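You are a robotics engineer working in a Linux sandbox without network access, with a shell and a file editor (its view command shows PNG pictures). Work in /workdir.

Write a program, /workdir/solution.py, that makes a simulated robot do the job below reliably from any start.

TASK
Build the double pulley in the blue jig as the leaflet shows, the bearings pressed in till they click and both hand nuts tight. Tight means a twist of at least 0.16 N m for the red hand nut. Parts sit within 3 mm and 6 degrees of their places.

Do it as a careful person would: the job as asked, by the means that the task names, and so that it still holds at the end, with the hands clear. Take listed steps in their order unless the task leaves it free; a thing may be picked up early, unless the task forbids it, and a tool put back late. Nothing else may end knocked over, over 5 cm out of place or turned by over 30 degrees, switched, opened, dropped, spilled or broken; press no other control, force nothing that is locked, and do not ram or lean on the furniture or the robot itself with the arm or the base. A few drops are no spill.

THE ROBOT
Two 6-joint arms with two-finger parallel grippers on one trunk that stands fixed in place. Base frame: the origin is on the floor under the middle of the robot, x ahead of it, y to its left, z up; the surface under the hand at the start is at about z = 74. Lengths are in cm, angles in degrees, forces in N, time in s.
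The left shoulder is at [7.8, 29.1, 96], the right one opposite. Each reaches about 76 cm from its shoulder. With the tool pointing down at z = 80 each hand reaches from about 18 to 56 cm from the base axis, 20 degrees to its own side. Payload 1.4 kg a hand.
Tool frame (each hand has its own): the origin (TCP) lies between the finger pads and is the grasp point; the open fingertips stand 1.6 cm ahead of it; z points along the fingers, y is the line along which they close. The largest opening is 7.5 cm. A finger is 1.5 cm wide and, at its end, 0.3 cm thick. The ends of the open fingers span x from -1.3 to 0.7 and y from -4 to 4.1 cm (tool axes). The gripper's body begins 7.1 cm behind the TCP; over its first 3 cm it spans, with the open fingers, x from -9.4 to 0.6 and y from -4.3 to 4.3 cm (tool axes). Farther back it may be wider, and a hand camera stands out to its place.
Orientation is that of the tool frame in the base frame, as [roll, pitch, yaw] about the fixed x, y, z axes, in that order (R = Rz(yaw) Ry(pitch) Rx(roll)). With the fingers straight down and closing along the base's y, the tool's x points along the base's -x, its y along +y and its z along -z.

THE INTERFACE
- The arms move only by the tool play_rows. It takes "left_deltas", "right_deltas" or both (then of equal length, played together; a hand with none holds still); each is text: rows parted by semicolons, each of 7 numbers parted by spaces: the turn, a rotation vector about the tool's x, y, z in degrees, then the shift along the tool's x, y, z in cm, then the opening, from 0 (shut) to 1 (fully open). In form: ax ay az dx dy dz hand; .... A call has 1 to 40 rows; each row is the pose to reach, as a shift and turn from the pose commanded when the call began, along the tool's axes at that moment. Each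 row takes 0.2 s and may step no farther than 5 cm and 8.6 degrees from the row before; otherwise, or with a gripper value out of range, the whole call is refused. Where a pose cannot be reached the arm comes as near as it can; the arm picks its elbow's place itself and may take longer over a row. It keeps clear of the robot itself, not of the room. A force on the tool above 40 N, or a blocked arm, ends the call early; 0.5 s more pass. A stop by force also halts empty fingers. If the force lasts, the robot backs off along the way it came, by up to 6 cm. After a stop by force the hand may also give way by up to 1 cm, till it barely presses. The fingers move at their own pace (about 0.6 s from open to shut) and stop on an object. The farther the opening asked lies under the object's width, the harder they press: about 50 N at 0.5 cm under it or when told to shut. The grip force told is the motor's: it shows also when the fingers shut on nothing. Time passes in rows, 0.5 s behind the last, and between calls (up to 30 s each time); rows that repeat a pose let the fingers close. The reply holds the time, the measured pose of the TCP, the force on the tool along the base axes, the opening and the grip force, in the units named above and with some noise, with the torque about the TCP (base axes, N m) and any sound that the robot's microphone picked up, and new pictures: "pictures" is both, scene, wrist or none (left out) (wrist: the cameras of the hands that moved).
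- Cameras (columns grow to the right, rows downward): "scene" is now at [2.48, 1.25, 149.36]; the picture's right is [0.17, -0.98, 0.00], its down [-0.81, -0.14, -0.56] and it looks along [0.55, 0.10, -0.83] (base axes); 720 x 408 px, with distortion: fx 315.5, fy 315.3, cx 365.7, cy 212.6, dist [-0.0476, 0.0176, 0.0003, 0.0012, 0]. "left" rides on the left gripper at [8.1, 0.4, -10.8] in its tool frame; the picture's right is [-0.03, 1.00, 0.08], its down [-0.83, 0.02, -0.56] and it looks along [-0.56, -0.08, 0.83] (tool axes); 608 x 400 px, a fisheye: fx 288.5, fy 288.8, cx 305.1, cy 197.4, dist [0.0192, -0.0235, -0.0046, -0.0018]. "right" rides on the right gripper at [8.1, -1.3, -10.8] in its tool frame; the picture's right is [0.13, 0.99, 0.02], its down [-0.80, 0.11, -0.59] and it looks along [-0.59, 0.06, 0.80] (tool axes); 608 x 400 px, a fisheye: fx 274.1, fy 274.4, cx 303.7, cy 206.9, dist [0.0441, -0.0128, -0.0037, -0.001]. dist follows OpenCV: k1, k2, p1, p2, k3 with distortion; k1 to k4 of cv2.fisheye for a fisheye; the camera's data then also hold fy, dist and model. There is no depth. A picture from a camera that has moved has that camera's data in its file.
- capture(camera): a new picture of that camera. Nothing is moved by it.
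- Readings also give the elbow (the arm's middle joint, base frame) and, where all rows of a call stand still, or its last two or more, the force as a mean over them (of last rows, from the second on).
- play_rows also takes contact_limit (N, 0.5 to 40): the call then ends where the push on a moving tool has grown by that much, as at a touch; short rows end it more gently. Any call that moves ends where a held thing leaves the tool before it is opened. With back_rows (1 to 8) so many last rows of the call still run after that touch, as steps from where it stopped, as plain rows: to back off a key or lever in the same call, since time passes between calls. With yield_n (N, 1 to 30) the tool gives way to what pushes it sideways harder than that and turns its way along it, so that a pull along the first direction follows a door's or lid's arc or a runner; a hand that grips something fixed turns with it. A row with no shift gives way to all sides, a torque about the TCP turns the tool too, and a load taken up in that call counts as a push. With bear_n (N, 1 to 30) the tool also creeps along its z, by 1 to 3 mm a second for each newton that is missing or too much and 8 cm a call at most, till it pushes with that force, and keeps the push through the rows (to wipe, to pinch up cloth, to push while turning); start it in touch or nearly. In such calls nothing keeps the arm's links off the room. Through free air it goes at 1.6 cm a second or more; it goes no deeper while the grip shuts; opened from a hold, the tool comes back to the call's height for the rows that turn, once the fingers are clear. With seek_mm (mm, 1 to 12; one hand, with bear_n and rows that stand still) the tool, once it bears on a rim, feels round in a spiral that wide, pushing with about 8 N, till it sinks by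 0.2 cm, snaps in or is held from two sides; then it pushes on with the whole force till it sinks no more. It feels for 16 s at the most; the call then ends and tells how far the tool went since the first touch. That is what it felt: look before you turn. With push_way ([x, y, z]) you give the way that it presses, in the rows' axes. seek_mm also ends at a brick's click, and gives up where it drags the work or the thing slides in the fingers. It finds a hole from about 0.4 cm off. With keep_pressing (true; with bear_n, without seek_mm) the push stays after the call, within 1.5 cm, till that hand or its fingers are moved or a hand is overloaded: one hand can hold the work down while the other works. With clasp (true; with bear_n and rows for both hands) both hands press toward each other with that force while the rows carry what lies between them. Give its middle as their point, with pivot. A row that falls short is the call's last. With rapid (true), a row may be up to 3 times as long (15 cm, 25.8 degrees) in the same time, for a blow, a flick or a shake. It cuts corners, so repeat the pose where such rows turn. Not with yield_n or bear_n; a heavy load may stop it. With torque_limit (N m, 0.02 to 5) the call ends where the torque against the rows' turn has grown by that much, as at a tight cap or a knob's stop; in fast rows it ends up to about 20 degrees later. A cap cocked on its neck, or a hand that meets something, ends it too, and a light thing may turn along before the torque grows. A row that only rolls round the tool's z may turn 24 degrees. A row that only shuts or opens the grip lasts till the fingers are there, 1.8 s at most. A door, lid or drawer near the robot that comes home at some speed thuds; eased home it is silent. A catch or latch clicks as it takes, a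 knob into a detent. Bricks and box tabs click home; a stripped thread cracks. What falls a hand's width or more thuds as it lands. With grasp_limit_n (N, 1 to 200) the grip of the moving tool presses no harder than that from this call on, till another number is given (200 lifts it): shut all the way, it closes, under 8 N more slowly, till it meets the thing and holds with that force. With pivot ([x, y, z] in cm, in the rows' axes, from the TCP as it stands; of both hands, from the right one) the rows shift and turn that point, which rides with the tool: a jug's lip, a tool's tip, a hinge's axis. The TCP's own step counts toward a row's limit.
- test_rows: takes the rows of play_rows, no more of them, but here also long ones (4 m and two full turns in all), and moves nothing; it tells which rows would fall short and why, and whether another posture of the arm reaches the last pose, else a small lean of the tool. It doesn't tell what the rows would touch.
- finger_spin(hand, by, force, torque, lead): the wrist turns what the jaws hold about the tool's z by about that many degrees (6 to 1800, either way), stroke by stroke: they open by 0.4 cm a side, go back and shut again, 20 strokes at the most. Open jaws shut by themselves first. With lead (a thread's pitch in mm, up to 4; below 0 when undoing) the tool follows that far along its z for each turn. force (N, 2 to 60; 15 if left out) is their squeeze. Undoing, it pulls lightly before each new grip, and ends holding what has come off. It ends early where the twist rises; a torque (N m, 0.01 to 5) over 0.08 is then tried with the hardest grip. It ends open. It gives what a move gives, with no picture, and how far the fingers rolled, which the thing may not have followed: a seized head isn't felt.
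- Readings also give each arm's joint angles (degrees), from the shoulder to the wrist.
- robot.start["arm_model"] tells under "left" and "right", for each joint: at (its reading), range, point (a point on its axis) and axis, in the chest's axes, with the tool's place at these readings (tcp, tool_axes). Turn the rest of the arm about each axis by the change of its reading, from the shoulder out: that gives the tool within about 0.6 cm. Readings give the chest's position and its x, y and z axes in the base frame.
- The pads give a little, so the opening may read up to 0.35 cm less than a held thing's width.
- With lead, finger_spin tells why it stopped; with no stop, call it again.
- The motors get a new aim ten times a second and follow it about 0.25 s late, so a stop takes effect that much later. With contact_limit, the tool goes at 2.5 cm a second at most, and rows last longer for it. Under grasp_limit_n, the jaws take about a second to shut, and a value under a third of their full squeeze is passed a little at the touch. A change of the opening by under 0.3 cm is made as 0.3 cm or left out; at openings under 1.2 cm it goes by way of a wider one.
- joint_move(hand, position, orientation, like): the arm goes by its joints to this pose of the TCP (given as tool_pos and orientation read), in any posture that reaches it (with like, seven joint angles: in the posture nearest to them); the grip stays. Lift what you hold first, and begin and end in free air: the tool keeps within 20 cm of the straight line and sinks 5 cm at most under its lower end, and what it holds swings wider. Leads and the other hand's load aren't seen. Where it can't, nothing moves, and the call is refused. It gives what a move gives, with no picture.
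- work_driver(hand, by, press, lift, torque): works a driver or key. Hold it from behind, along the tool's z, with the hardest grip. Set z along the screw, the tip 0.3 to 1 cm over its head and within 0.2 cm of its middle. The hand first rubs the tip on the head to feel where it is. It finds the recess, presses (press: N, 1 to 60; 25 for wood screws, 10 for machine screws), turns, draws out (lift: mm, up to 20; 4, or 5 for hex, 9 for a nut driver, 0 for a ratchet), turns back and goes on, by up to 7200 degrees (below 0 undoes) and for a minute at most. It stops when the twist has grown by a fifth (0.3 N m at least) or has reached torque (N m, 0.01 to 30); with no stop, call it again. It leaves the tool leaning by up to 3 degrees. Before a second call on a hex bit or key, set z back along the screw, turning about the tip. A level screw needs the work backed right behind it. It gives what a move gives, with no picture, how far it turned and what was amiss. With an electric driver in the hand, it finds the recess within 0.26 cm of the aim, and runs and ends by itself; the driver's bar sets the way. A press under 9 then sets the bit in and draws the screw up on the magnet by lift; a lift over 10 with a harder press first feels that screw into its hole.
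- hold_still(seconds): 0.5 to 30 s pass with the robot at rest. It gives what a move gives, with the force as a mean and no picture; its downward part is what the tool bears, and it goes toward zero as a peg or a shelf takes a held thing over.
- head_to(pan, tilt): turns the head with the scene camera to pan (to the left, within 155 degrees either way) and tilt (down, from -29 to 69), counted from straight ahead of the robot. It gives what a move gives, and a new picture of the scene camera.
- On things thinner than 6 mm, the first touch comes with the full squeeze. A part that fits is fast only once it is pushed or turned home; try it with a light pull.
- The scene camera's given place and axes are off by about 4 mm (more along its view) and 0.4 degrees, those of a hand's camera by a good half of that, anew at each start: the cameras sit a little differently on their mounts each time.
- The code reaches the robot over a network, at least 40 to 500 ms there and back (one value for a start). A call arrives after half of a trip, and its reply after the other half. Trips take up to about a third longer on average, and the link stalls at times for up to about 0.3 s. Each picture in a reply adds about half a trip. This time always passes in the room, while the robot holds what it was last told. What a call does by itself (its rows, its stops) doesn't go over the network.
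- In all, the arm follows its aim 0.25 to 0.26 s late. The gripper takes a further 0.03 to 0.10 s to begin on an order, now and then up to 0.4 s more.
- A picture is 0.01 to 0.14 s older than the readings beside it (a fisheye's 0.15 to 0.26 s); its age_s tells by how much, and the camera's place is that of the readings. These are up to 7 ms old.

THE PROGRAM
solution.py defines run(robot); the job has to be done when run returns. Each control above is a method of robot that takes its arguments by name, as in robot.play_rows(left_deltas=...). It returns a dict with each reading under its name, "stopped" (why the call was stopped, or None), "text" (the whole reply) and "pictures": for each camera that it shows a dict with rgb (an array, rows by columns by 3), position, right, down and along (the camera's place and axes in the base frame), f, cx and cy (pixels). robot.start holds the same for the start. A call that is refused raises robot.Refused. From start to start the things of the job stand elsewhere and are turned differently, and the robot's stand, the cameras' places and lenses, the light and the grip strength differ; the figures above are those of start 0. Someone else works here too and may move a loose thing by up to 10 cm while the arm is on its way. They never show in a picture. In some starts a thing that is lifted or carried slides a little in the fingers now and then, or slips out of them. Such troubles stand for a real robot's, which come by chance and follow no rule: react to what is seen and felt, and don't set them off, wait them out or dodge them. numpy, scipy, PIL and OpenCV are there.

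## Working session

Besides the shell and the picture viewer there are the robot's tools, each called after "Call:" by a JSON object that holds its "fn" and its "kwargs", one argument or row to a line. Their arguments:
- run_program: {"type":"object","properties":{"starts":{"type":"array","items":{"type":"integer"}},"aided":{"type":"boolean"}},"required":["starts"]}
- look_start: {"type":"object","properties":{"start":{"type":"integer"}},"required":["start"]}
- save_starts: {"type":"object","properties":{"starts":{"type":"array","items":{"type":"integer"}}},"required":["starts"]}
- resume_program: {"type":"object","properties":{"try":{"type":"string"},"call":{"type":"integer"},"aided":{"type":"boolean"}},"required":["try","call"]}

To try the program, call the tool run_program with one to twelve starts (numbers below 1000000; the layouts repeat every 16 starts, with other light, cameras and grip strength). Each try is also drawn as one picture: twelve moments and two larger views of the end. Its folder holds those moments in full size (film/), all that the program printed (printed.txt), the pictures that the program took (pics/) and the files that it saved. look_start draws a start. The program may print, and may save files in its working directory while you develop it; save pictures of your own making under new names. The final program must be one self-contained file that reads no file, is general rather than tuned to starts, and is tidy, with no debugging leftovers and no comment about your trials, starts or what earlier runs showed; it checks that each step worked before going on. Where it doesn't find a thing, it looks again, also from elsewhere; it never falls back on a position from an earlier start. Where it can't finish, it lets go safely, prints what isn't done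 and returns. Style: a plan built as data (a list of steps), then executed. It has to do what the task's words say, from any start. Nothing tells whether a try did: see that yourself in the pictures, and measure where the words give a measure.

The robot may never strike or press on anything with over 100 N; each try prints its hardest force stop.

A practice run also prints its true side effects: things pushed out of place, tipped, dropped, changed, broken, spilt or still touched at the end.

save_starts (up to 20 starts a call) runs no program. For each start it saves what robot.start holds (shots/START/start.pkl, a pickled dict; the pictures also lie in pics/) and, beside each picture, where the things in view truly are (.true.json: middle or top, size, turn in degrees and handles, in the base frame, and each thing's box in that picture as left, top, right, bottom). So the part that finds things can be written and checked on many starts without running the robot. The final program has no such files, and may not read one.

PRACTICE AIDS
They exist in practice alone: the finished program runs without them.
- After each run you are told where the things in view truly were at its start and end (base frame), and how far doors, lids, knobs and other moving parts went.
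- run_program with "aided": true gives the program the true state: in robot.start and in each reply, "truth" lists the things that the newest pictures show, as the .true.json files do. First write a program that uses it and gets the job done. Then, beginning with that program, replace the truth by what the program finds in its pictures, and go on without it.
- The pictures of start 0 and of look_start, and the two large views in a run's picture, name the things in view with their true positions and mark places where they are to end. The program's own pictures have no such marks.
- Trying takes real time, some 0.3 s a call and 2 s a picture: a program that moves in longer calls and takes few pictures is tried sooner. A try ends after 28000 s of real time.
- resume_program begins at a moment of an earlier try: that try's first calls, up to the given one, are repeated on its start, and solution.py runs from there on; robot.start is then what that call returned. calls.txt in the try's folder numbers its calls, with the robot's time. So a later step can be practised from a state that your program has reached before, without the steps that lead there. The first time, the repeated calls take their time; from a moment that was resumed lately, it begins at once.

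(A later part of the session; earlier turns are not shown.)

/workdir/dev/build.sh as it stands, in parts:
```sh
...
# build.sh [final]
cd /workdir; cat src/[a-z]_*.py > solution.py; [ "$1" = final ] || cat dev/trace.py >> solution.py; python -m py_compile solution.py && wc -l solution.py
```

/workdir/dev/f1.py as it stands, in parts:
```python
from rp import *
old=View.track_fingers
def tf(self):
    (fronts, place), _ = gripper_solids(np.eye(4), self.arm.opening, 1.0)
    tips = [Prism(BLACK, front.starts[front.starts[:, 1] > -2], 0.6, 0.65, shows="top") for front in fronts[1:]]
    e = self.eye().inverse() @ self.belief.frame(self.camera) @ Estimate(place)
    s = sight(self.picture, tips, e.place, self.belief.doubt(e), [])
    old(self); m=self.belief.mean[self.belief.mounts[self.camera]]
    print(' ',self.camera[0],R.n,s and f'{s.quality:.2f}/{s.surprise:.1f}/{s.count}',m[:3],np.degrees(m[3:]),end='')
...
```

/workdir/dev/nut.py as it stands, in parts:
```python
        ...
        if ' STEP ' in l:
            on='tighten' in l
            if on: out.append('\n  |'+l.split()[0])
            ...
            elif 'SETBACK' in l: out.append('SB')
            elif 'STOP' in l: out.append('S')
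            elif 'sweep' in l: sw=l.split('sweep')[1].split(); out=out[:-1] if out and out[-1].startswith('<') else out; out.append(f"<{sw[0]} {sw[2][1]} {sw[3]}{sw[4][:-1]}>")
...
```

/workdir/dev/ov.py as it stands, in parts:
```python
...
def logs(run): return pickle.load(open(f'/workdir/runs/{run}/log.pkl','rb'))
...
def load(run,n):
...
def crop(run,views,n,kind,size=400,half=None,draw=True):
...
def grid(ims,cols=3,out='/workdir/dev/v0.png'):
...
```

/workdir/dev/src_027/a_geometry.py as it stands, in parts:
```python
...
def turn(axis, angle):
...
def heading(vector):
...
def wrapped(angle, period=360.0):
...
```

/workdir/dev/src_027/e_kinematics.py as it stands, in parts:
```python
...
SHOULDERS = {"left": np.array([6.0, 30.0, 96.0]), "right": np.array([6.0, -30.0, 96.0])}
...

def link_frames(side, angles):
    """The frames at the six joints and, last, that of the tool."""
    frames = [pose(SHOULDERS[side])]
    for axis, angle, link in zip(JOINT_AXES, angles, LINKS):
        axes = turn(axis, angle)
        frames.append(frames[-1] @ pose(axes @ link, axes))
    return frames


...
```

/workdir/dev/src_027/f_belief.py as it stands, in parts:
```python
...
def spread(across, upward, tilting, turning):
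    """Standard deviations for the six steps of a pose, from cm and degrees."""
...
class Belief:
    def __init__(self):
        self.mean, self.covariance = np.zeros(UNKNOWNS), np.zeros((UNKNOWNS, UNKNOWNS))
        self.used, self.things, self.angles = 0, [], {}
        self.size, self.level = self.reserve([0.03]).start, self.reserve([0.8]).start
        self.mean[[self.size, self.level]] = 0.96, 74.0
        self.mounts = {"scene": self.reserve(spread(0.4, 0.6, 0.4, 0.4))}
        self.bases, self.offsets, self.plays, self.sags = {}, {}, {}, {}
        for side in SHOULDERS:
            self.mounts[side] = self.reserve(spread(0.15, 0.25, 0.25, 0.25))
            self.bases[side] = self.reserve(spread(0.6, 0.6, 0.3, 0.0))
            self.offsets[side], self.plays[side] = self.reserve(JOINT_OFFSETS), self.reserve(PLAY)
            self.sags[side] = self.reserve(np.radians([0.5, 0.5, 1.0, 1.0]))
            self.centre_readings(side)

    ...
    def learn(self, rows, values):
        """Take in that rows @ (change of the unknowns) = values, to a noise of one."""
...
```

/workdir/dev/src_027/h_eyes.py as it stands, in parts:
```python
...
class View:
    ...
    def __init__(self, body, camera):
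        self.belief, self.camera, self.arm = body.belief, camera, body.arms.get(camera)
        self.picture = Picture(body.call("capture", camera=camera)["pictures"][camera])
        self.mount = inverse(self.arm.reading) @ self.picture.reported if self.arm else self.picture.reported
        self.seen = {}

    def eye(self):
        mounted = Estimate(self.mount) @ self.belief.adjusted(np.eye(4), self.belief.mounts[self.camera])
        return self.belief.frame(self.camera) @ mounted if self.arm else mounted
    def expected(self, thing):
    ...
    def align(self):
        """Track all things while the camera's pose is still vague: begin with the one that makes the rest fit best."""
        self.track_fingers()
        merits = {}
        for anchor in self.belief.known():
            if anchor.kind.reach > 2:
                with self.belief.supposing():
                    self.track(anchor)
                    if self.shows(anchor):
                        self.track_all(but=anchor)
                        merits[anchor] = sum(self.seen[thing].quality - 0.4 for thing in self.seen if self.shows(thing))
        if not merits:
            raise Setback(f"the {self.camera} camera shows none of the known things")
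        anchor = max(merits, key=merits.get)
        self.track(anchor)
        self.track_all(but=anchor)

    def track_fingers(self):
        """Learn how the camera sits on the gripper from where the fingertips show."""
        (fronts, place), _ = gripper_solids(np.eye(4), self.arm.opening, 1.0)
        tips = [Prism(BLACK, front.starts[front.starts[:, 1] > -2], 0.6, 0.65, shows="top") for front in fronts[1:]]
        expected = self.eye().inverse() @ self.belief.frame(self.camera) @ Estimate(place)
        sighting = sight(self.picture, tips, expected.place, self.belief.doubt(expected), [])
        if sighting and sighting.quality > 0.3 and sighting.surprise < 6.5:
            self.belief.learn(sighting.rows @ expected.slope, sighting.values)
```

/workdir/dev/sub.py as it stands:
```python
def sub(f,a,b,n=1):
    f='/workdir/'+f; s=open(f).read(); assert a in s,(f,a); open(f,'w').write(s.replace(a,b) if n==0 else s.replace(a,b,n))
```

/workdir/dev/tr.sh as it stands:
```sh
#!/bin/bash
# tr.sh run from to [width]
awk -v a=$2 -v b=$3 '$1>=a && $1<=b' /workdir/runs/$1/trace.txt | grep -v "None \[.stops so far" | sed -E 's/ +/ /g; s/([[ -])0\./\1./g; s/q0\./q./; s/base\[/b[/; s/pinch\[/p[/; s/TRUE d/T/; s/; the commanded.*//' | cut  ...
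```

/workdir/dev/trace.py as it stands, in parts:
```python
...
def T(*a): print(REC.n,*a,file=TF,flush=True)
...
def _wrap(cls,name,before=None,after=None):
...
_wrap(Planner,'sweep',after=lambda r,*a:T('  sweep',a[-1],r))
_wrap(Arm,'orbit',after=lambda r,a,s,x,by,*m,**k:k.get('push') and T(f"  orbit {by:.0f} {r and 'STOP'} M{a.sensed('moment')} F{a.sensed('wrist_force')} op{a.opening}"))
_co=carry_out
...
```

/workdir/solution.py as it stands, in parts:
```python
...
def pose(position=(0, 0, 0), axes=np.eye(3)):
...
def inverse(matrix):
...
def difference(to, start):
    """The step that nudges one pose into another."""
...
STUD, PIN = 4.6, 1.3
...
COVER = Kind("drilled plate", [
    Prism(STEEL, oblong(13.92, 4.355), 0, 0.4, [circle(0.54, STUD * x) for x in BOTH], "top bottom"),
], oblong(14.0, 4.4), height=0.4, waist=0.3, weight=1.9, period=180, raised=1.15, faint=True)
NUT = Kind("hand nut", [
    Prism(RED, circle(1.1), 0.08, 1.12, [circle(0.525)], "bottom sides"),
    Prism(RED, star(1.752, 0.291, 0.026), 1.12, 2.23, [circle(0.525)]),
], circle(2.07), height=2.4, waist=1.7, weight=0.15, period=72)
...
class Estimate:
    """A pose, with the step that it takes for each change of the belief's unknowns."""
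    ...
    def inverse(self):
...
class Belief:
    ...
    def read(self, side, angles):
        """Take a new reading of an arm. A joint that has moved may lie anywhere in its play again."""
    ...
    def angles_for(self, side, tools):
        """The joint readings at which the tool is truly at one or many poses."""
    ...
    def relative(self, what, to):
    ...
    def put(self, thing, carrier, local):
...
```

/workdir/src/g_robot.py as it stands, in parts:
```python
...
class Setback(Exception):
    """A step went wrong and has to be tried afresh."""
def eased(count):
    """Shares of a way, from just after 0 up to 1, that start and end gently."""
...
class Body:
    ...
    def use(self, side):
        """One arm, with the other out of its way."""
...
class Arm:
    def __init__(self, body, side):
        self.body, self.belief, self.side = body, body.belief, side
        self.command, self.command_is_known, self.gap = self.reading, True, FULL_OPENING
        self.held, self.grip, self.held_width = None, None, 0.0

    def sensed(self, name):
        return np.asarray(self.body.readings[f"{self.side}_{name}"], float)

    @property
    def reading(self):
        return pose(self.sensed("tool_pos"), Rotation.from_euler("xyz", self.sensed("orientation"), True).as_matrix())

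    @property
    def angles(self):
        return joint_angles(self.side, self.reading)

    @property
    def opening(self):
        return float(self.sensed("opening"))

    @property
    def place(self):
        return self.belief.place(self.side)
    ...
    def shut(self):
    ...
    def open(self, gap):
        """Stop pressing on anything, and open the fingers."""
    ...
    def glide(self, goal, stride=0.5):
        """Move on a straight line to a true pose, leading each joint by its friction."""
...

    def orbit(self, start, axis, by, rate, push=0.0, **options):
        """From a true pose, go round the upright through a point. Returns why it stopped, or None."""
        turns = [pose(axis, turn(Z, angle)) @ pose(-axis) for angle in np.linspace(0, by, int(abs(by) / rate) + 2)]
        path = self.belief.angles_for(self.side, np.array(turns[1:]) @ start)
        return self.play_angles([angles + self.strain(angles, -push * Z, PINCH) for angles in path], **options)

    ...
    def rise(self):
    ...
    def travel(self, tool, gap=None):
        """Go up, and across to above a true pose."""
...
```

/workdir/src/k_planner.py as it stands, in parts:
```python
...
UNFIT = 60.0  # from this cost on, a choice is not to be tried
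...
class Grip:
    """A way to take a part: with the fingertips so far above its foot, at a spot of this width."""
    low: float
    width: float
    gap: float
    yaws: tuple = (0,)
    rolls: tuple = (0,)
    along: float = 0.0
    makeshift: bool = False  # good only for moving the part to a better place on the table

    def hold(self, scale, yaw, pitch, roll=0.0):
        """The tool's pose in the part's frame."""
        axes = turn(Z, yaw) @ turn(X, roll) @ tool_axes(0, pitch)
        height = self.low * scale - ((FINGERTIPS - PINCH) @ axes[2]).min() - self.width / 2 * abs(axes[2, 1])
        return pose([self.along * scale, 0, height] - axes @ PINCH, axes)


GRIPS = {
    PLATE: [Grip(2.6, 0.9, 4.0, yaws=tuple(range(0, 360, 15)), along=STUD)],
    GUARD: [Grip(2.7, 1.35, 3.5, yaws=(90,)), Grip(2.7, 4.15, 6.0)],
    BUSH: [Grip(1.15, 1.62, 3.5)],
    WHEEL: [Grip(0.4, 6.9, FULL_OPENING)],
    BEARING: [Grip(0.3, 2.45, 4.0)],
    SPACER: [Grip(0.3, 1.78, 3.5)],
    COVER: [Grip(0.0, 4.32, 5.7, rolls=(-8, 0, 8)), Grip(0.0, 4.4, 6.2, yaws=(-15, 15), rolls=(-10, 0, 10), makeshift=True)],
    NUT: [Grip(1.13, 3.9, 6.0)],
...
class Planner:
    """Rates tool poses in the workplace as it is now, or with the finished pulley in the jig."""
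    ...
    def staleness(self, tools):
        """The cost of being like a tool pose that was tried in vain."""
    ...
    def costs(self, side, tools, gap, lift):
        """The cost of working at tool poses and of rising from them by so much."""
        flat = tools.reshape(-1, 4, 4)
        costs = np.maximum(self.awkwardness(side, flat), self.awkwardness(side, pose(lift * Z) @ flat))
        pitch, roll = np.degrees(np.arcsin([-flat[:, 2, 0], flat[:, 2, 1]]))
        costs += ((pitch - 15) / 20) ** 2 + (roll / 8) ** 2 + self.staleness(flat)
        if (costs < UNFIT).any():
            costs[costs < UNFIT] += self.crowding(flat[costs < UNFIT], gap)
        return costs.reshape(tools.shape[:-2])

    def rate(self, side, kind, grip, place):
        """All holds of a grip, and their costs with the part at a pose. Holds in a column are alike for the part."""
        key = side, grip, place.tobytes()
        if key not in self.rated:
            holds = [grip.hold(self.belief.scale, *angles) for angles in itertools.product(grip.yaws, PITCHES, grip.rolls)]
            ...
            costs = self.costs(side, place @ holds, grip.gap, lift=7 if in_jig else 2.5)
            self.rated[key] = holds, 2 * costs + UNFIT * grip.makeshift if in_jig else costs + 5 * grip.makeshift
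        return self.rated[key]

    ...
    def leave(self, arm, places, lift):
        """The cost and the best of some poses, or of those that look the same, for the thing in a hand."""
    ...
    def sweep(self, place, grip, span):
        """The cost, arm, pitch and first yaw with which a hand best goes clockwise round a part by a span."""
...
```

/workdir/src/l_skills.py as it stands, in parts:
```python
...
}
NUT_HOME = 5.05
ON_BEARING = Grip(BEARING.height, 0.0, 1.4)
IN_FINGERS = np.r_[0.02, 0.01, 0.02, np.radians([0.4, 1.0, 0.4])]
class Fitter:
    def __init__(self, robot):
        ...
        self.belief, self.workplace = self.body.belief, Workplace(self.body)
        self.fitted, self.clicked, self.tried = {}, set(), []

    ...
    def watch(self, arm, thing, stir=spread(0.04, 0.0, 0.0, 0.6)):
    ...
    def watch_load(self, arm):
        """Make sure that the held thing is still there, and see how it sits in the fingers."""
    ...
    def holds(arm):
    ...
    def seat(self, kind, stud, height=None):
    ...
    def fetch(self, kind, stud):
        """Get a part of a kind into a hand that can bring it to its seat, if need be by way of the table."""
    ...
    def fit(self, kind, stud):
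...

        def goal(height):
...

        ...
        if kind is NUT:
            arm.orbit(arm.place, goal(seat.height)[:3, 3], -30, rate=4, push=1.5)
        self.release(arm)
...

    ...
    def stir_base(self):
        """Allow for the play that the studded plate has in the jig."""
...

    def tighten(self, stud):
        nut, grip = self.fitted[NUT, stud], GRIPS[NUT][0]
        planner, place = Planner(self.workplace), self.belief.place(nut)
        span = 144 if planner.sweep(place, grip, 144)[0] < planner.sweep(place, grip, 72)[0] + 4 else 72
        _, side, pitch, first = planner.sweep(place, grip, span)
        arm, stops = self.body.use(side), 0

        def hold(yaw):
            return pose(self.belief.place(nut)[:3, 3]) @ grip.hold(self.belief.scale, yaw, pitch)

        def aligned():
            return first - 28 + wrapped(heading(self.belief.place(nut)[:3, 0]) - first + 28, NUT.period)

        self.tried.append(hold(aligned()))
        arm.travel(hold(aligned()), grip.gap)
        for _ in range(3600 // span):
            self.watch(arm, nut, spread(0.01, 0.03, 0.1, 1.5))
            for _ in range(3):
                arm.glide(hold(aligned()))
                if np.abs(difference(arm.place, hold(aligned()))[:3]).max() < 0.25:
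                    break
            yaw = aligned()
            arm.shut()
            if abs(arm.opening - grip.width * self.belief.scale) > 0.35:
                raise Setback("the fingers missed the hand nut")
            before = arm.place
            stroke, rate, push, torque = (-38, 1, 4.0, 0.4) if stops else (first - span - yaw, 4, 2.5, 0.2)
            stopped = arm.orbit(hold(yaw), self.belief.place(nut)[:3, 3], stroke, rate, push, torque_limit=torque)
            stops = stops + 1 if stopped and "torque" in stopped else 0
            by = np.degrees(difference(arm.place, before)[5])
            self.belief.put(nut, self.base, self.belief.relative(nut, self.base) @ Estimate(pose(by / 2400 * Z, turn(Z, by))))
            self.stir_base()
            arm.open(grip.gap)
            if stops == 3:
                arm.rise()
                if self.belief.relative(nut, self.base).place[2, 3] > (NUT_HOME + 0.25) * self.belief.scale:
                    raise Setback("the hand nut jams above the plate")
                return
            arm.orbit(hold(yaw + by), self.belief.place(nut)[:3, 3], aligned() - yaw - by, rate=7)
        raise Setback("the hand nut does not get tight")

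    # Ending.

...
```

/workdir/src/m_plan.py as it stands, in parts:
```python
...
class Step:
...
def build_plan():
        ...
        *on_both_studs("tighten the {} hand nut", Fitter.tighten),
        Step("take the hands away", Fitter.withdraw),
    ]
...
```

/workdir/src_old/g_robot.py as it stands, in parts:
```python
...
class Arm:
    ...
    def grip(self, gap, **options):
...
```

```bash
cd /workdir/dev && python3 - <<'E'
from sub import sub
sub('src/f_belief.py','spread(0.15, 0.25, 0.25, 0.25)','spread(0.25, 0.3, 0.27, 0.27)')
E
cat >> f1.py <<'E'
E
sed -i 's/^    old(self); m=/    old(self); e=self.eye().inverse() @ self.belief.frame(self.camera) @ Estimate(place); im=ov.load(run,R.n)["rgb"].copy(); O=Outline(self.picture,tips,e.place,[]); c=O.pixels.mean(0); M=np.array([[-3,0,300+3*c[0]],[0,-3,110+3*c[1]]]); im=cv2.warpAffine(im,M,(600,220),flags=cv2.INTER_CUBIC); [cv2.circle(im,tuple(np.int32(16*M@[*p,1])),14,(255,0,0),-1,16,4) for p in O.pixels]; IM.append(im); m=/; s/^old=View/IM=[]; old=View/' f1.py; echo 'ov.grid(IM[:8],2)' >> f1.py; timeout 550 python3 f1.py '029_start[125]'
```

```text
_start1  l 7 0.62/1.8/116 [-0.09 -0.36 -0.12] [0.01 -0.02 0.01]  r 12 0.71/2.6/132 [0.04 -0.16 0.09] [-0.13 -0.08 0.10]
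_start2  l 7 0.51/4.1/132 [0.31 -0.27 -0.37] [-0.03 0.27 -0.23]  r 12 0.67/2.1/124 [0.28 -0.12 -0.10] [-0.14 0.16 -0.18]
_start5  l 7 0.54/1.5/120 [-0.19 -0.06 -0.06] [-0.06 -0.04 0.28]  r 12 0.68/3.4/132 [-0.13 -0.43 0.25] [0.12 0.10 0.14]
```

View /workdir/dev/v0.png

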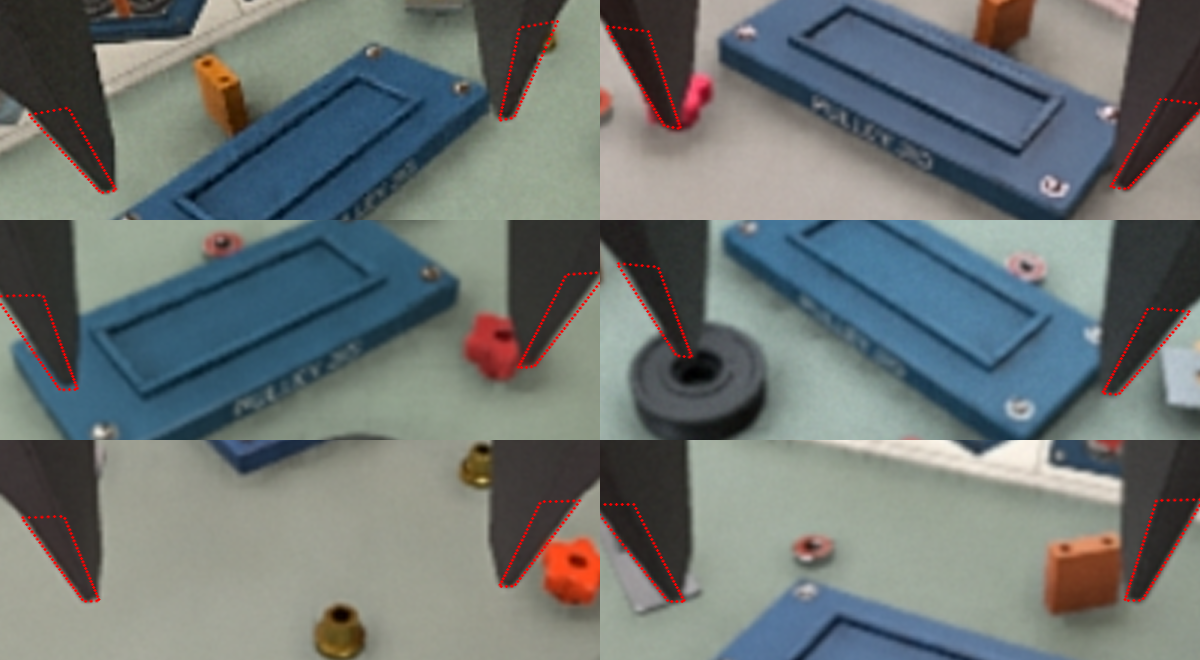

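```bash
cd /workdir/dev && python3 - <<'E'
from sub import sub
sub('src/h_eyes.py','''        if sighting and sighting.quality > 0.3 and sighting.surprise < 6.5:
            self.belief.learn(sighting.rows @ expected.slope, sighting.values)
''','''        if sighting and sighting.quality > 0.43 and sighting.surprise < 6.5:
            self.belief.learn(sighting.rows @ expected.slope, sighting.values)
            self.arm.mount_is_known = True
''')
sub('src/h_eyes.py','''        self.seen = {}
''','''        self.seen = {}
        if self.arm and not self.arm.mount_is_known and not self.arm.held:
            self.track_fingers()
''')
sub('src/h_eyes.py','''        self.track_fingers()
        merits = {}
''','''        merits = {}
''')
sub('src/g_robot.py','''self.held, self.grip, self.held_width = None, None, 0.0
''','''self.held, self.grip, self.held_width = None, None, 0.0
        self.mount_is_known = False
''')
E
n=$(grep -m1 "STEP lay the drilled" ../runs/029_start19/trace.txt | cut -d' ' -f1); ./tr.sh 029_start19 $n $((n+42)) 125; grep -h "take dril" ../runs/029*/trace.txt | cut -c1-100 | sed -E 's/ +/ /g'
```

```text
313 confirm r spac12 q.59/1.3/50 b[-4.58 .01 3.68] y-116.5 t0.9 p[-.02 .36 6.58] op3.49 F-0 T[.1 -.1 .1] t0
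313 STEP lay the drilled plate on cpu 77 scale .982
313 take dril3 right cost 55.6 pitch 29 roll 10 at [63.88 -32.80] q [ 1 65 53 40 25 66] to [45.40 -42.99] [-23 34 119 -4 -13 
315 take r dril3 q.62/2.8/228 b[-25.10 -11.49 -.84] y4.8 t0.1 p[-.26 2.37 11.67] op6.19 F0 T[-.1 -.2 -.0] t0
317 close_in r dril3 q.67/2.6/256 b[-25.10 -11.55 -.84] y4.8 t0.1 p[.14 .07 1.66] op6.19 F-2 T[-.1 -.2 .0] t0
319 close_in r dril3 q.64/1.7/255 b[-25.09 -11.57 -.84] y4.7 t0.1 p[.05 -.06 .45] op6.19 F1 T[-.0 -.2 .0] t0
321 SETBACK the fingers shut to .3 cm, which does not suit the drilled plate
322 take dril3 right cost 57.5 pitch 50 roll 0 at [63.87 -32.56] q [ 8 77 35 52 49 68] to [36.41 -7.59] [ 35 28 148 -48 -8 -9
324 take r dril3 q.14/1.7/200 NO b[-25.09 -11.57 -.84] y4.7 t0.1 p[-.68 -1.59 11.35] op6.21 F-0 T[-1.1 .7 1.2] t0
324 found dril3 [65.14 -34.13 74.64]
326 close_in r dril3 q.65/2.3/245 b[-26.02 -12.74 -1.97] y17.2 t0.1 p[-.36 -.04 2.15] op6.21 F-2 T[-.0 -.3 .1] t0
328 close_in r dril3 q.61/1.8/238 b[-26.02 -12.75 -1.97] y17.2 t0.1 p[-.13 .28 1.47] op6.21 F1 T[-.0 -.3 .1] t0
330 close_in r dril3 q.64/5.6/234 b[-25.79 -12.77 -1.97] y17.7 t0.1 p[.11 .46 1.83] op6.21 F-2 T[-.0 -.1 .1] t0
332 close_in r dril3 q.70/3.3/245 b[-25.82 -12.78 -1.97] y17.5 t0.1 p[-.25 -.18 1.84] op6.21 F0 T[.0 -.1 .1] t0
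334 close_in r dril3 q.61/1.7/243 b[-25.92 -12.76 -1.97] y17.2 t0.1 p[-.09 .18 1.41] op6.21 F1 T[-.0 -.2 .1] t0
336 close_in r dril3 q.63/2.5/230 b[-25.90 -12.76 -1.97] y17.3 t0.1 p[.05 .36 1.44] op6.21 F3 T[-.0 -.2 .1] t0
338 close_in r dril3 q.64/2.5/229 b[-25.91 -12.78 -1.97] y17.2 t0.1 p[-.10 .39 1.42] op6.21 F-1 T[.0 -.2 .1] t0
340 close_in r dril3 q.60/2.0/237 b[-25.84 -12.76 -1.97] y17.0 t0.1 p[.05 .26 1.43] op6.21 F1 T[-.0 -.1 .1] t0
342 close_in r dril3 q.62/0.9/243 b[-25.84 -12.77 -1.97] y17.3 t0.1 p[.10 .15 1.47] op6.21 F-1 T[-.0 -.1 .1] t0
342 SETBACK the fingers do not get round the drilled plate
343 take dril3 right cost 52.8 pitch 40 roll 8 at [64.99 -33.46] q [ 4 73 44 43 37 70] to [52.75 -9.50] [ 16 59 54 60 -41 -73
345 take r dril3 q.59/2.1/147 b[-25.91 -12.73 -1.97] y17.3 t0.1 p[-.80 .72 12.54] op5.71 F0 T[-.0 -.2 .1] t0
347 close_in r dril3 q.60/0.6/196 b[-25.93 -12.73 -1.97] y17.4 t0.1 p[.04 .00 1.45] op5.70 F2 T[-.0 -.2 .1] t0
349 close_in r dril3 q.64/2.2/196 b[-25.92 -12.77 -1.97] y17.3 t0.1 p[-.01 .20 1.46] op5.71 F1 T[-.0 -.2 .1] t0
351 close_in r dril3 q.61/1.1/197 b[-25.92 -12.77 -1.97] y17.2 t0.1 p[-.01 .14 1.73] op5.71 F-0 T[.0 -.2 .1] t0
353 close_in r dril3 q.61/1.0/196 b[-25.95 -12.75 -1.97] y17.2 t0.1 p[.08 .40 1.47] op5.71 F1 T[-.0 -.2 .1] t0
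355 close_in r dril3 q.62/0.8/197 b[-25.94 -12.75 -1.97] y17.3 t0.1 p[-.01 .04 1.62] op5.71 F0 T[-.0 -.2 .1] t0
360 take dril3 right cost 28.3 pitch 40 roll 0 at [62.93 -17.46] q [18 70 49 37 31 47] to [40.81 -1
379 take dril3 left cost 3.9 pitch 35 roll 0 at [41.06 -17.11] q [-55 66 59 24 -13 -21] to [52.5
570 take dril3 right cost 3.3 pitch 30 roll 0 at [50.75 -45.46] q [-15 44 99 9 15 21] to [55.
367 take dril3 right cost 1.7 pitch 15 roll 0 at [54.42 -35.93] q [-7 60 63 56 15 85] to [48.95 -10
402 take dril3 right cost 17.0 pitch 40 roll 0 at [63.36 -8.95] q [ 19 66 59 15 -10 -9] to [39.
427 take dril3 left cost 3.7 pitch 30 roll 0 at [38.79 6.97] q [-38 32 121 -1 -14 -35] to [54.64 
428 take dril3 right cost 7.6 pitch 40 roll 0 at [60.57 -14.12] q [ 10 68 49 46 -36 -63] to [47.
313 take dril3 right cost 55.6 pitch 29 roll 10 at [63.88 -32.80] q [ 1 65 53 40 25 66] to [45.40 -
322 take dril3 right cost 57.5 pitch 50 roll 0 at [63.87 -32.56] q [ 8 77 35 52 49 68] to [36.41 -7
343 take dril3 right cost 52.8 pitch 40 roll 8 at [64.99 -33.46] q [ 4 73 44 43 37 70] to [52.75 -9
364 take dril3 right cost 56.8 pitch 40 roll 8 at [64.98 -33.52] q [ 3 73 44 43 37 70] to [52.75 -9
410 take dril3 right cost 4.7 pitch 30 roll 0 at [57.45 -19.35] q [16 64 57 48 29 73] to [50.67 -0.
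394 take dril3 right cost 2.1 pitch 20 roll 0 at [51.53 -36.97] q [-8 50 80 43 16 53] to [52.08 -16
```

```bash
cd /workdir/dev && python3 - <<'E'
from ov import *
import json
v=logs('029_start19')[1]
grid([crop('029_start19',v,n,'dril',400,h,False) for n,h in ((315,100),(319,140),(324,110))],3)
for s in range(16):
    d=json.load(open(glob.glob(f'/workdir/shots/{s}/*scene*.true.json')[0])); d=d['things'] if isinstance(d,dict) else d
    for t in d:
        if t['name'] in('drilled side plate',):
            c=np.array(t['centre']); sh=min(S.SHOULDERS.values(),key=lambda p:np.linalg.norm(p-c)); k=[k for k in t if 'turn' in k or 'yaw' in k][0]
            print(s,f"r{np.hypot(*(c-sh)[:2]):.0f} a{S.wrapped(t[k]-S.heading(c-sh),180):.0f}",end=' | ')
print(t.keys())
print([ {k:v for k,v in u.items() if k in('size','centre')} for l in logs('029_start11')[0][:14] for u in l[2].get('truth',[]) if u['name']=='plate rest'][:1])
E
```

```text
Traceback (most recent call last):
  File "<stdin>", line 6, in <module>
IndexError: list index out of range
```

View /workdir/dev/v0.png

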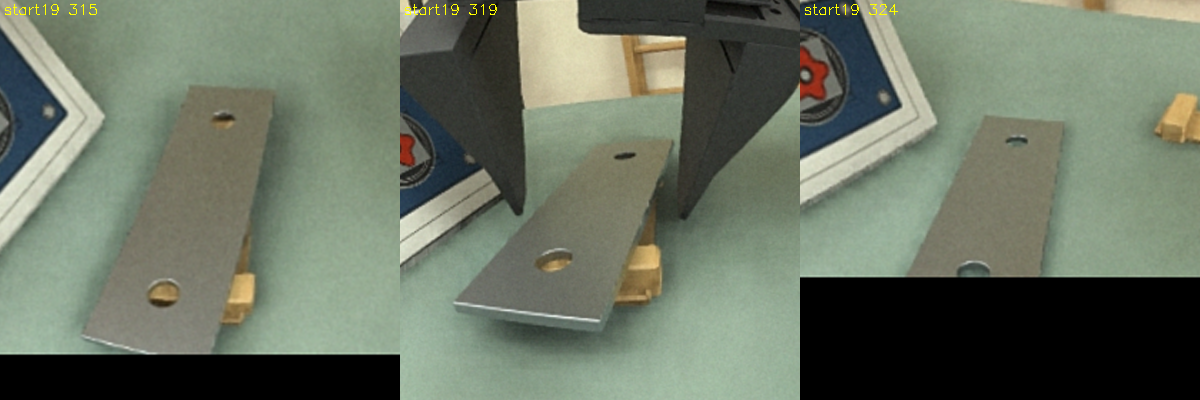

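```bash
cd /workdir/dev && python3 - <<'E'
from ov import *
import json
last=None
for n,l in enumerate(logs('029_start19')[0],1):
    for u in l[2].get('truth',[]) if isinstance(l[2],dict) else []:
        if u['name']=='plate rest' and u['centre']!=last: print(n,u); last=u['centre']
seen={}
for d in sorted(glob.glob('/workdir/runs/02[679]*')):
    run=d.split('/')[-1]; s=int(run.split('start')[1])%16; c=r=None
    if s in seen: continue
    for l in logs(run)[0]:
        for u in l[2].get('truth',[]) if isinstance(l[2],dict) else []:
            if u['name']=='plate rest' and not r: r=u
            if u['name']=='drilled side plate' and not c: c=u
    k=[k for k in c if 'turn' in k or 'yaw' in k][0]; p=np.array(c['centre']); sh=min(S.SHOULDERS.values(),key=lambda q:np.linalg.norm(p-q))
    seen[s]=f"{s}: r{np.hypot(*(p-sh)[:2]):.0f} a{S.wrapped(c[k]-S.heading(p-sh),180):.0f}"+(f" rest {(S.turn(S.Z,-c[k])@(r['centre']-p)).round(1)} {S.wrapped(r[k]-c[k],180):.0f}" if r else '')
print(*[seen[s] for s in sorted(seen)],sep='\n')
E
```

```text
13 {'name': 'plate rest', 'centre': [63.7, -33.5, 75.2], 'size': [10.2, 3.7, 1.2], 'yaw': -76.0, 'tilt': 0, 'foot_top_z': [74.6, 75.8]}
320 {'name': 'plate rest', 'centre': [55.5, -43.3, 75.2], 'size': [10.2, 3.7, 1.2], 'yaw': -3.0, 'tilt': 0, 'foot_top_z': [74.6, 75.8]}
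0: r47 a84 rest [0.30 0.50 -0.80] 3
1: r59 a-63 rest [-0.00 0.40 -0.90] -17
2: r53 a-69 rest [-0.20 0.20 -0.80] -17
3: r58 a-82 rest [-0.40 0.50 -0.80] 9
4: r48 a-83 rest [-0.30 0.30 -0.90] 20
5: r45 a-54 rest [-0.60 -0.10 -0.70] -11
7: r51 a-61 rest [-0.20 -0.40 -0.70] 4
8: r56 a68 rest [-0.50 0.00 -0.80] 25
9: r48 a52 rest [0.20 -0.50 -0.80] -9
10: r49 a-24 rest [-0.30 -0.40 -0.80] -36
11: r49 a-85 rest [0.50 0.20 -0.80] 25
12: r53 a83 rest [0.40 0.30 -0.80] -11
13: r62 a14 rest [-0.20 -0.60 -0.70] 23
14: r57 a61 rest [-0.60 -0.10 -0.80] 2
15: r59 a-61 rest [0.20 -0.30 -0.80] 0
```

```bash
cd /workdir/dev && python3 - <<'E'
from sub import sub
sub('src/k_planner.py','Grip(0.0, 4.32, 5.7, rolls=(-8, 0, 8)), Grip(0.0, 4.4, 6.2, yaws=(-15, 15), rolls=(-10, 0, 10), makeshift=True)]',
'''Grip(-0.05, 4.32, 5.7, rolls=(-4, 0, 4)),
            Grip(-0.05, 4.5, 7.0, yaws=(-30, -20, -10, 10, 20, 30), rolls=(-4, 0, 4), makeshift=True)]''')
sub('src/k_planner.py','''            self.rated[key] = holds, 2 * costs + UNFIT * grip.makeshift if in_jig else costs + 5 * grip.makeshift
''','''            if grip.makeshift:
                costs += UNFIT if in_jig else 20 * np.abs(holds[..., 0, 1])
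            self.rated[key] = holds, costs * (2 if in_jig else 1)
''')
sub('src/k_planner.py','''(roll / 8) ** 2 + self.staleness(flat)
''','''(roll / 4) ** 2 + self.staleness(flat)
''')
E
timeout 560 python3 dry.py 1 3 8 7 13 2>&1 | grep -o "[^ ]*dr[^ ]*" | tr '\n' ' '
```

```text
*drR40:25>42,-18 drL35:4 *drR40:36>46,-43 drR30:4 drR45:9 *drR15:15>40,-13 drL35:4 *drR40:19>40,6 drL35:6 
```

```bash
cd /workdir/dev && python3 - <<'E'
from sub import sub
sub('src/k_planner.py','''    along: float = 0.0
''','''    along: float = 0.0
    steepest: float = 50.0  # at a greater pitch the camera sees the part's seat too flat
''')
sub('src/k_planner.py','along=STUD)]','along=STUD, steepest=30)]')
sub('src/k_planner.py','''            if grip.makeshift:
                costs += UNFIT if in_jig else 20 * np.abs(holds[..., 0, 1])
            self.rated[key] = holds, costs * (2 if in_jig else 1)
''','''            if in_jig:
                costs = 2 * costs + np.maximum(pitch_of(holds) - grip.steepest, 0) + UNFIT * grip.makeshift
            self.rated[key] = holds, costs + 20 * np.abs(holds[..., 0, 1]) * grip.makeshift
''')
sub('src/k_planner.py','''        pitch, roll = np.degrees(np.arcsin([-flat[:, 2, 0], flat[:, 2, 1]]))
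        costs += ((pitch - 15) / 20) ** 2 + (roll / 4) ** 2 + self.staleness(flat)
''','''        costs += ((pitch_of(flat) - 15) / 20) ** 2 + (np.degrees(flat[:, 2, 1]) / 4) ** 2 + self.staleness(flat)
''')
sub('src/e_kinematics.py','''def link_frames(''','''def pitch_of(tools):
    return np.degrees(np.arcsin(-tools[..., 2, 0]))


def link_frames(''')
sub('src/g_robot.py','''    def orbit(self, start, axis, by, rate, push=0.0, **options):
        """From a true pose, go round the upright through a point. Returns why it stopped, or None."""
        turns = [pose(axis, turn(Z, angle)) @ pose(-axis) for angle in np.linspace(0, by, int(abs(by) / rate) + 2)]
        path = self.belief.angles_for(self.side, np.array(turns[1:]) @ start)
''','''    def orbit(self, start, axis, yaws, push=0.0, **options):
        """Go through a true pose's turns about the upright through a point. Returns why it stopped, or None."""
        turns = np.array([pose(axis, turn(Z, yaw)) @ pose(-axis) for yaw in yaws])
        path = self.belief.angles_for(self.side, turns @ start)
''')
sub('src/g_robot.py','''    @property
    def place(self):''','''    @property
    def twist(self):
        """The torque, in N m, that withstands a clockwise turn about the upright."""
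        return self.sensed("moment")[2]

    @property
    def place(self):''')
f='src/l_skills.py'
sub(f,'goal(seat.height)[:3, 3], -30, rate=4, push=1.5)','goal(seat.height)[:3, 3], -30 * eased(10), push=1.5)')
s=open('/workdir/'+f).read()
a=s.index('    def tighten(self'); b=s.index('    # Ending.')
s=s[:a]+'''    def tighten(self, stud):
        """Screw a hand nut down stroke by stroke: briskly while it runs free, then with feeling."""
        nut, grip = self.fitted[NUT, stud], GRIPS[NUT][0]
        planner, place = Planner(self.workplace), self.belief.place(nut)
        span = 144 if planner.sweep(place, grip, 144)[0] < planner.sweep(place, grip, 72)[0] + 4 else 72
        _, side, pitch, first = planner.sweep(place, grip, span)
        arm = self.body.use(side)

        def axis():
            return self.belief.place(nut)[:3, 3]

        def hold(yaw):
            return pose(axis()) @ grip.hold(self.belief.scale, yaw, pitch)

        def aligned():
            return first - 28 + wrapped(heading(self.belief.place(nut)[:3, 0]) - first + 28, NUT.period)

        self.tried.append(hold(aligned()))
        arm.travel(hold(aligned()), grip.gap)
        for _ in range(3600 // span):
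            self.watch(arm, nut, spread(0.01, 0.03, 0.1, 1.5))
            for _ in range(3):
                arm.glide(hold(aligned()))
                if np.abs(difference(arm.place, hold(aligned()))[:3]).max() < 0.25:
                    break
            yaw = aligned()
            arm.shut()
            if abs(arm.opening - grip.width * self.belief.scale) > 0.35:
                raise Setback("the fingers missed the hand nut")
            before = arm.place
            tight = self.stroke(arm, nut, hold(yaw), yaw - first + span)
            by = np.degrees(difference(arm.place, before)[5])
            screwed = Estimate(pose(by / 360 * THREAD * Z, turn(Z, by)))
            self.belief.put(nut, self.base, self.belief.relative(nut, self.base) @ screwed)
            self.stir_base()
            arm.open(grip.gap)
            if tight:
                arm.rise()
                self.watch(arm, nut, spread(0.01, 0.03, 0.1, 3))
                if self.belief.relative(nut, self.base).place[2, 3] > (NUT_HOME + 0.25) * self.belief.scale:
                    raise Setback("the hand nut jams above the plate")
                return
            back = aligned() - yaw - by
            arm.orbit(hold(yaw + by), axis(), back * np.r_[eased(int(abs(back) / 5.2) + 1), 1])
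        raise Setback("the hand nut does not get tight")

    def stroke(self, arm, nut, start, room):
        """Turn the gripped nut clockwise by about as much as there is room. Returns whether it is tight."""
        axis, idle, stopped = self.belief.place(nut)[:3, 3], max(arm.twist, 0), None
        if nut in self.snug:
            for by in np.arange(1.5, min(room + 10, 36), 1.5):
                if arm.orbit(start, axis, [-by], push=3.0):
                    raise Setback("the hand was stopped at the hand nut")
                if arm.twist - idle > TIGHT:
                    return True
        else:
            stopped = arm.orbit(start, axis, -np.arange(4, room + 2, 4), push=2.5, torque_limit=0.2)
        (self.snug.add if stopped or arm.twist - idle > SNUG else self.snug.discard)(nut)
        return False

'''+s[b:]
open('/workdir/'+f,'w').write(s)
sub(f,'NUT_HOME = 5.05\n','''NUT_HOME, THREAD = 5.05, 0.15
SNUG, TIGHT = 0.12, 0.4  # twists in N m; the second is the 0.16 asked for and an allowance for the joints' friction
''')
sub(f,'self.fitted, self.clicked, self.tried = {}, set(), []','self.fitted, self.clicked, self.snug, self.tried = {}, set(), set(), []')
sub('src/m_plan.py','''        Step("take the hands away"''','''        Step("make sure that the first hand nut is still tight", Fitter.tighten, (1,)),
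        Step("take the hands away"''')
sub('dev/trace.py','''_wrap(Arm,'orbit',after=lambda r,a,s,x,by,*m,**k:k.get('push') and T(f"  orbit {by:.0f} {r and 'STOP'} M{a.sensed('moment')} F{a.sensed('wrist_force')} op{a.opening}"))''','''_wrap(Fitter,'stroke',after=lambda r,f,a,n,*m:T(f"  stroke {'TIGHT' if r else 'STOP' if n in f.snug else ''} M{a.twist}"))''')
sub('dev/nut.py','''            elif 'STOP' in l''','''            elif 'TIGHT' in l: out.append('T'+l.split('M')[-1].strip())
            elif 'STOP' in l''')
sub('dev/nut.py',"'tighten' in l","'tight' in l")
sub('dev/build.sh','python -m py_compile','[ -f "$1" ] && cat $1 >> solution.py; python -m py_compile')
E
cat > p_cover.py <<'E'


def _there_and_back(f):
    arm=f.fetch(COVER,0)
    cost,landing=Planner(f.workplace).leave(arm,[f.landing(COVER,0)],lift=7); T('leave cost',cost)
    arm.travel(landing@inverse(arm.load)); f.watch_load(arm)
def build_plan(): return [Step('survey',Fitter.survey),Step('cover',_there_and_back)]
E
./build.sh dev/p_cover.py
```

```text
2009 solution.py
```

Call:
{"fn": "run_program", "kwargs": {
  "starts": [19,3,35,1],
  "aided": true
}}

```text
start 19: the program ran to its end; ended at 112 s after 50 calls; force stops 0; side effects: pb upper is still touched; picture: runs/030_start19/film.png
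truly, at the start (base frame, cm): studded side plate middle [65.0, -10.1, 77.8], turned -63.0 degrees; orange cable guard middle [36.4, 13.8, 76.7], turned -152.0 degrees; drilled side plate middle [64.2, -33.1, 76.0], turned 95.0 degrees; brass bush middle [50.3, 13.5, 75.7], turned 149.0 degrees; black pulley wheel middle [53.3, -27.6, 75.7], turned 138.0 degrees; white spacer middle [38.5, 0.4, 75.1], turned -28.0 degrees; brass bush middle [47.0, 8.6, 75.7], turned 109.0 degrees; black pulley wheel middle [49.2, -36.7, 75.7], turned 53.0 degrees; white spacer middle [35.8, -20.0, 75.1], turned -123.0 degrees; ball bearing middle [33.7, 23.0, 75.1], turned -160.0 degrees; red hand nut middle [46.5, 22.5, 75.8], turned -73.0 degrees; ball bearing middle [44.4, -8.5, 75.1], turned 109.0 degrees; red hand nut middle [39.4, -24.6, 75.8], turned 55.0 degrees
truly, at the end (base frame, cm): studded side plate middle [65.0, -10.1, 77.8], turned -63.0 degrees; orange cable guard middle [36.4, 13.8, 76.7], turned -152.0 degrees; drilled side plate middle [53.2, -8.8, 86.5], turned -90.0 degrees; brass bush middle [50.3, 13.5, 75.7], turned 149.0 degrees; black pulley wheel middle [53.3, -27.6, 75.7], turned 138.0 degrees; white spacer middle [38.5, 0.4, 75.1], turned -28.0 degrees; brass bush middle [47.0, 8.6, 75.7], turned 109.0 degrees; black pulley wheel middle [49.2, -36.7, 75.7], turned 53.0 degrees; white spacer middle [35.8, -20.0, 75.1], turned -123.0 degrees; ball bearing middle [33.7, 23.0, 75.1], turned -160.0 degrees; red hand nut middle [46.5, 22.5, 75.8], turned -73.0 degrees; ball bearing middle [44.4, -8.5, 75.1], turned 109.0 degrees; red hand nut middle [39.4, -24.6, 75.8], turned 55.0 degrees; leaflet middle [82.3, -15.9, 88.7], turned -93.0 degrees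; plate rest middle [64.5, -33.8, 75.2], turned -61.0 degrees; yellow weight plate middle [39.4, 72.8, 78.3], turned 1.0 degrees
The pulley is built.

start 3: the program ran to its end; ended at 146 s after 61 calls; force stops 0; side effects: pb upper is still touched; picture: runs/030_start3/film.png
truly, at the start (base frame, cm): studded side plate middle [65.0, -10.1, 77.8], turned -63.0 degrees; orange cable guard middle [36.4, 13.8, 76.7], turned -152.0 degrees; drilled side plate middle [64.2, -33.1, 76.0], turned 95.0 degrees; brass bush middle [50.3, 13.5, 75.7], turned 149.0 degrees; black pulley wheel middle [53.3, -27.6, 75.7], turned 138.0 degrees; white spacer middle [38.5, 0.4, 75.1], turned -28.0 degrees; brass bush middle [47.0, 8.6, 75.7], turned 109.0 degrees; black pulley wheel middle [49.2, -36.7, 75.7], turned 53.0 degrees; white spacer middle [35.8, -20.0, 75.1], turned -123.0 degrees; ball bearing middle [33.7, 23.0, 75.1], turned -160.0 degrees; red hand nut middle [46.5, 22.5, 75.8], turned -73.0 degrees; ball bearing middle [44.4, -8.5, 75.1], turned 109.0 degrees; red hand nut middle [39.4, -24.6, 75.8], turned 55.0 degrees
truly, at the end (base frame, cm): studded side plate middle [65.0, -10.1, 77.8], turned -63.0 degrees; orange cable guard middle [36.4, 13.8, 76.7], turned -152.0 degrees; drilled side plate middle [53.0, -9.1, 86.6], turned -90.0 degrees; brass bush middle [50.3, 13.5, 75.7], turned 149.0 degrees; black pulley wheel middle [53.3, -27.6, 75.7], turned 138.0 degrees; white spacer middle [38.5, 0.4, 75.1], turned -28.0 degrees; brass bush middle [47.0, 8.6, 75.7], turned 109.0 degrees; black pulley wheel middle [49.2, -36.7, 75.7], turned 53.0 degrees; white spacer middle [35.8, -20.0, 75.1], turned -123.0 degrees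; ball bearing middle [33.7, 23.0, 75.1], turned -160.0 degrees; red hand nut middle [46.5, 22.5, 75.8], turned -73.0 degrees; ball bearing middle [44.4, -8.5, 75.1], turned 109.0 degrees; red hand nut middle [39.4, -24.6, 75.8], turned 55.0 degrees; leaflet middle [82.3, -15.9, 88.7], turned -93.0 degrees; plate rest middle [64.4, -33.8, 75.2], turned -63.0 degrees; yellow weight plate middle [39.4, 72.8, 78.3], turned 1.0 degrees
To cover: the drilled plate does not show between the fingers.
The pulley is built.

start 35: the program ran to its end; ended at 123 s after 58 calls; force stops 0; side effects: pb upper is still touched; picture: runs/030_start35/film.png
truly, at the start (base frame, cm): studded side plate middle [65.0, -10.1, 77.8], turned -63.0 degrees; orange cable guard middle [36.4, 13.8, 76.7], turned -152.0 degrees; drilled side plate middle [64.2, -33.1, 76.0], turned 95.0 degrees; brass bush middle [50.3, 13.5, 75.7], turned 149.0 degrees; black pulley wheel middle [53.3, -27.6, 75.7], turned 138.0 degrees; white spacer middle [38.5, 0.4, 75.1], turned -28.0 degrees; brass bush middle [47.0, 8.6, 75.7], turned 109.0 degrees; black pulley wheel middle [49.2, -36.7, 75.7], turned 53.0 degrees; white spacer middle [35.8, -20.0, 75.1], turned -123.0 degrees; ball bearing middle [33.7, 23.0, 75.1], turned -160.0 degrees; red hand nut middle [46.5, 22.5, 75.8], turned -73.0 degrees; ball bearing middle [44.4, -8.5, 75.1], turned 109.0 degrees; red hand nut middle [39.4, -24.6, 75.8], turned 55.0 degrees; plate rest middle [63.7, -33.5, 75.2], turned -76.0 degrees
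truly, at the end (base frame, cm): studded side plate middle [65.0, -10.1, 77.8], turned -63.0 degrees; orange cable guard middle [36.4, 13.8, 76.7], turned -152.0 degrees; drilled side plate middle [53.1, -9.2, 86.6], turned -90.0 degrees; brass bush middle [50.3, 13.5, 75.7], turned 149.0 degrees; black pulley wheel middle [53.3, -27.6, 75.7], turned 138.0 degrees; white spacer middle [38.5, 0.4, 75.1], turned -28.0 degrees; brass bush middle [47.0, 8.6, 75.7], turned 109.0 degrees; black pulley wheel middle [49.2, -36.7, 75.7], turned 53.0 degrees; white spacer middle [35.8, -20.0, 75.1], turned -123.0 degrees; ball bearing middle [33.7, 23.0, 75.1], turned -160.0 degrees; red hand nut middle [46.5, 22.5, 75.8], turned -73.0 degrees; ball bearing middle [44.4, -8.5, 75.1], turned 109.0 degrees; red hand nut middle [39.4, -24.6, 75.8], turned 55.0 degrees; leaflet middle [82.3, -15.9, 88.7], turned -93.0 degrees; plate rest middle [64.1, -33.8, 75.2], turned -63.0 degrees; yellow weight plate middle [39.4, 72.8, 78.3], turned 1.0 degrees
The pulley is built.

start 1: the program ran to its end; ended at 151 s after 58 calls; force stops 0; side effects: pb upper is still touched; picture: runs/030_start1/film.png
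truly, at the start (base frame, cm): studded side plate middle [68.4, 36.3, 76.5], turned -79.0 degrees; orange cable guard middle [61.0, 4.1, 75.4], turned -94.0 degrees; drilled side plate middle [63.6, -17.7, 74.9], turned 129.0 degrees; brass bush middle [40.8, -10.3, 74.4], turned -8.0 degrees; black pulley wheel middle [37.1, -22.2, 74.5], turned -22.0 degrees; white spacer middle [35.7, -1.6, 73.9], turned 32.0 degrees; brass bush middle [52.2, -15.7, 74.4], turned 50.0 degrees; black pulley wheel middle [51.8, 39.2, 74.5], turned 120.0 degrees; white spacer middle [64.6, -30.4, 73.9], turned 3.0 degrees; ball bearing middle [38.2, 14.8, 73.9], turned -141.0 degrees; red hand nut middle [41.5, 11.4, 74.6], turned -169.0 degrees; ball bearing middle [32.1, 10.3, 73.9], turned -139.0 degrees; red hand nut middle [27.9, 33.8, 74.6], turned -88.0 degrees
truly, at the end (base frame, cm): studded side plate middle [68.4, 36.3, 76.5], turned -79.0 degrees; orange cable guard middle [61.0, 4.1, 75.4], turned -94.0 degrees; drilled side plate middle [52.6, 4.3, 85.0], turned 99.0 degrees; brass bush middle [40.8, -10.3, 74.4], turned -8.0 degrees; black pulley wheel middle [37.1, -22.2, 74.5], turned -22.0 degrees; white spacer middle [35.7, -1.6, 73.9], turned 32.0 degrees; brass bush middle [52.2, -15.7, 74.4], turned 50.0 degrees; white spacer middle [64.6, -30.4, 73.9], turned 3.0 degrees; ball bearing middle [38.2, 14.8, 73.9], turned -141.0 degrees; red hand nut middle [41.5, 11.4, 74.6], turned -169.0 degrees; ball bearing middle [32.1, 10.3, 73.9], turned -139.0 degrees; red hand nut middle [27.9, 33.8, 74.6], turned -88.0 degrees; leaflet middle [79.6, 2.4, 87.0], turned -89.0 degrees; plate rest middle [63.3, -18.0, 74.0], turned -68.0 degrees
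The pulley is built.
```

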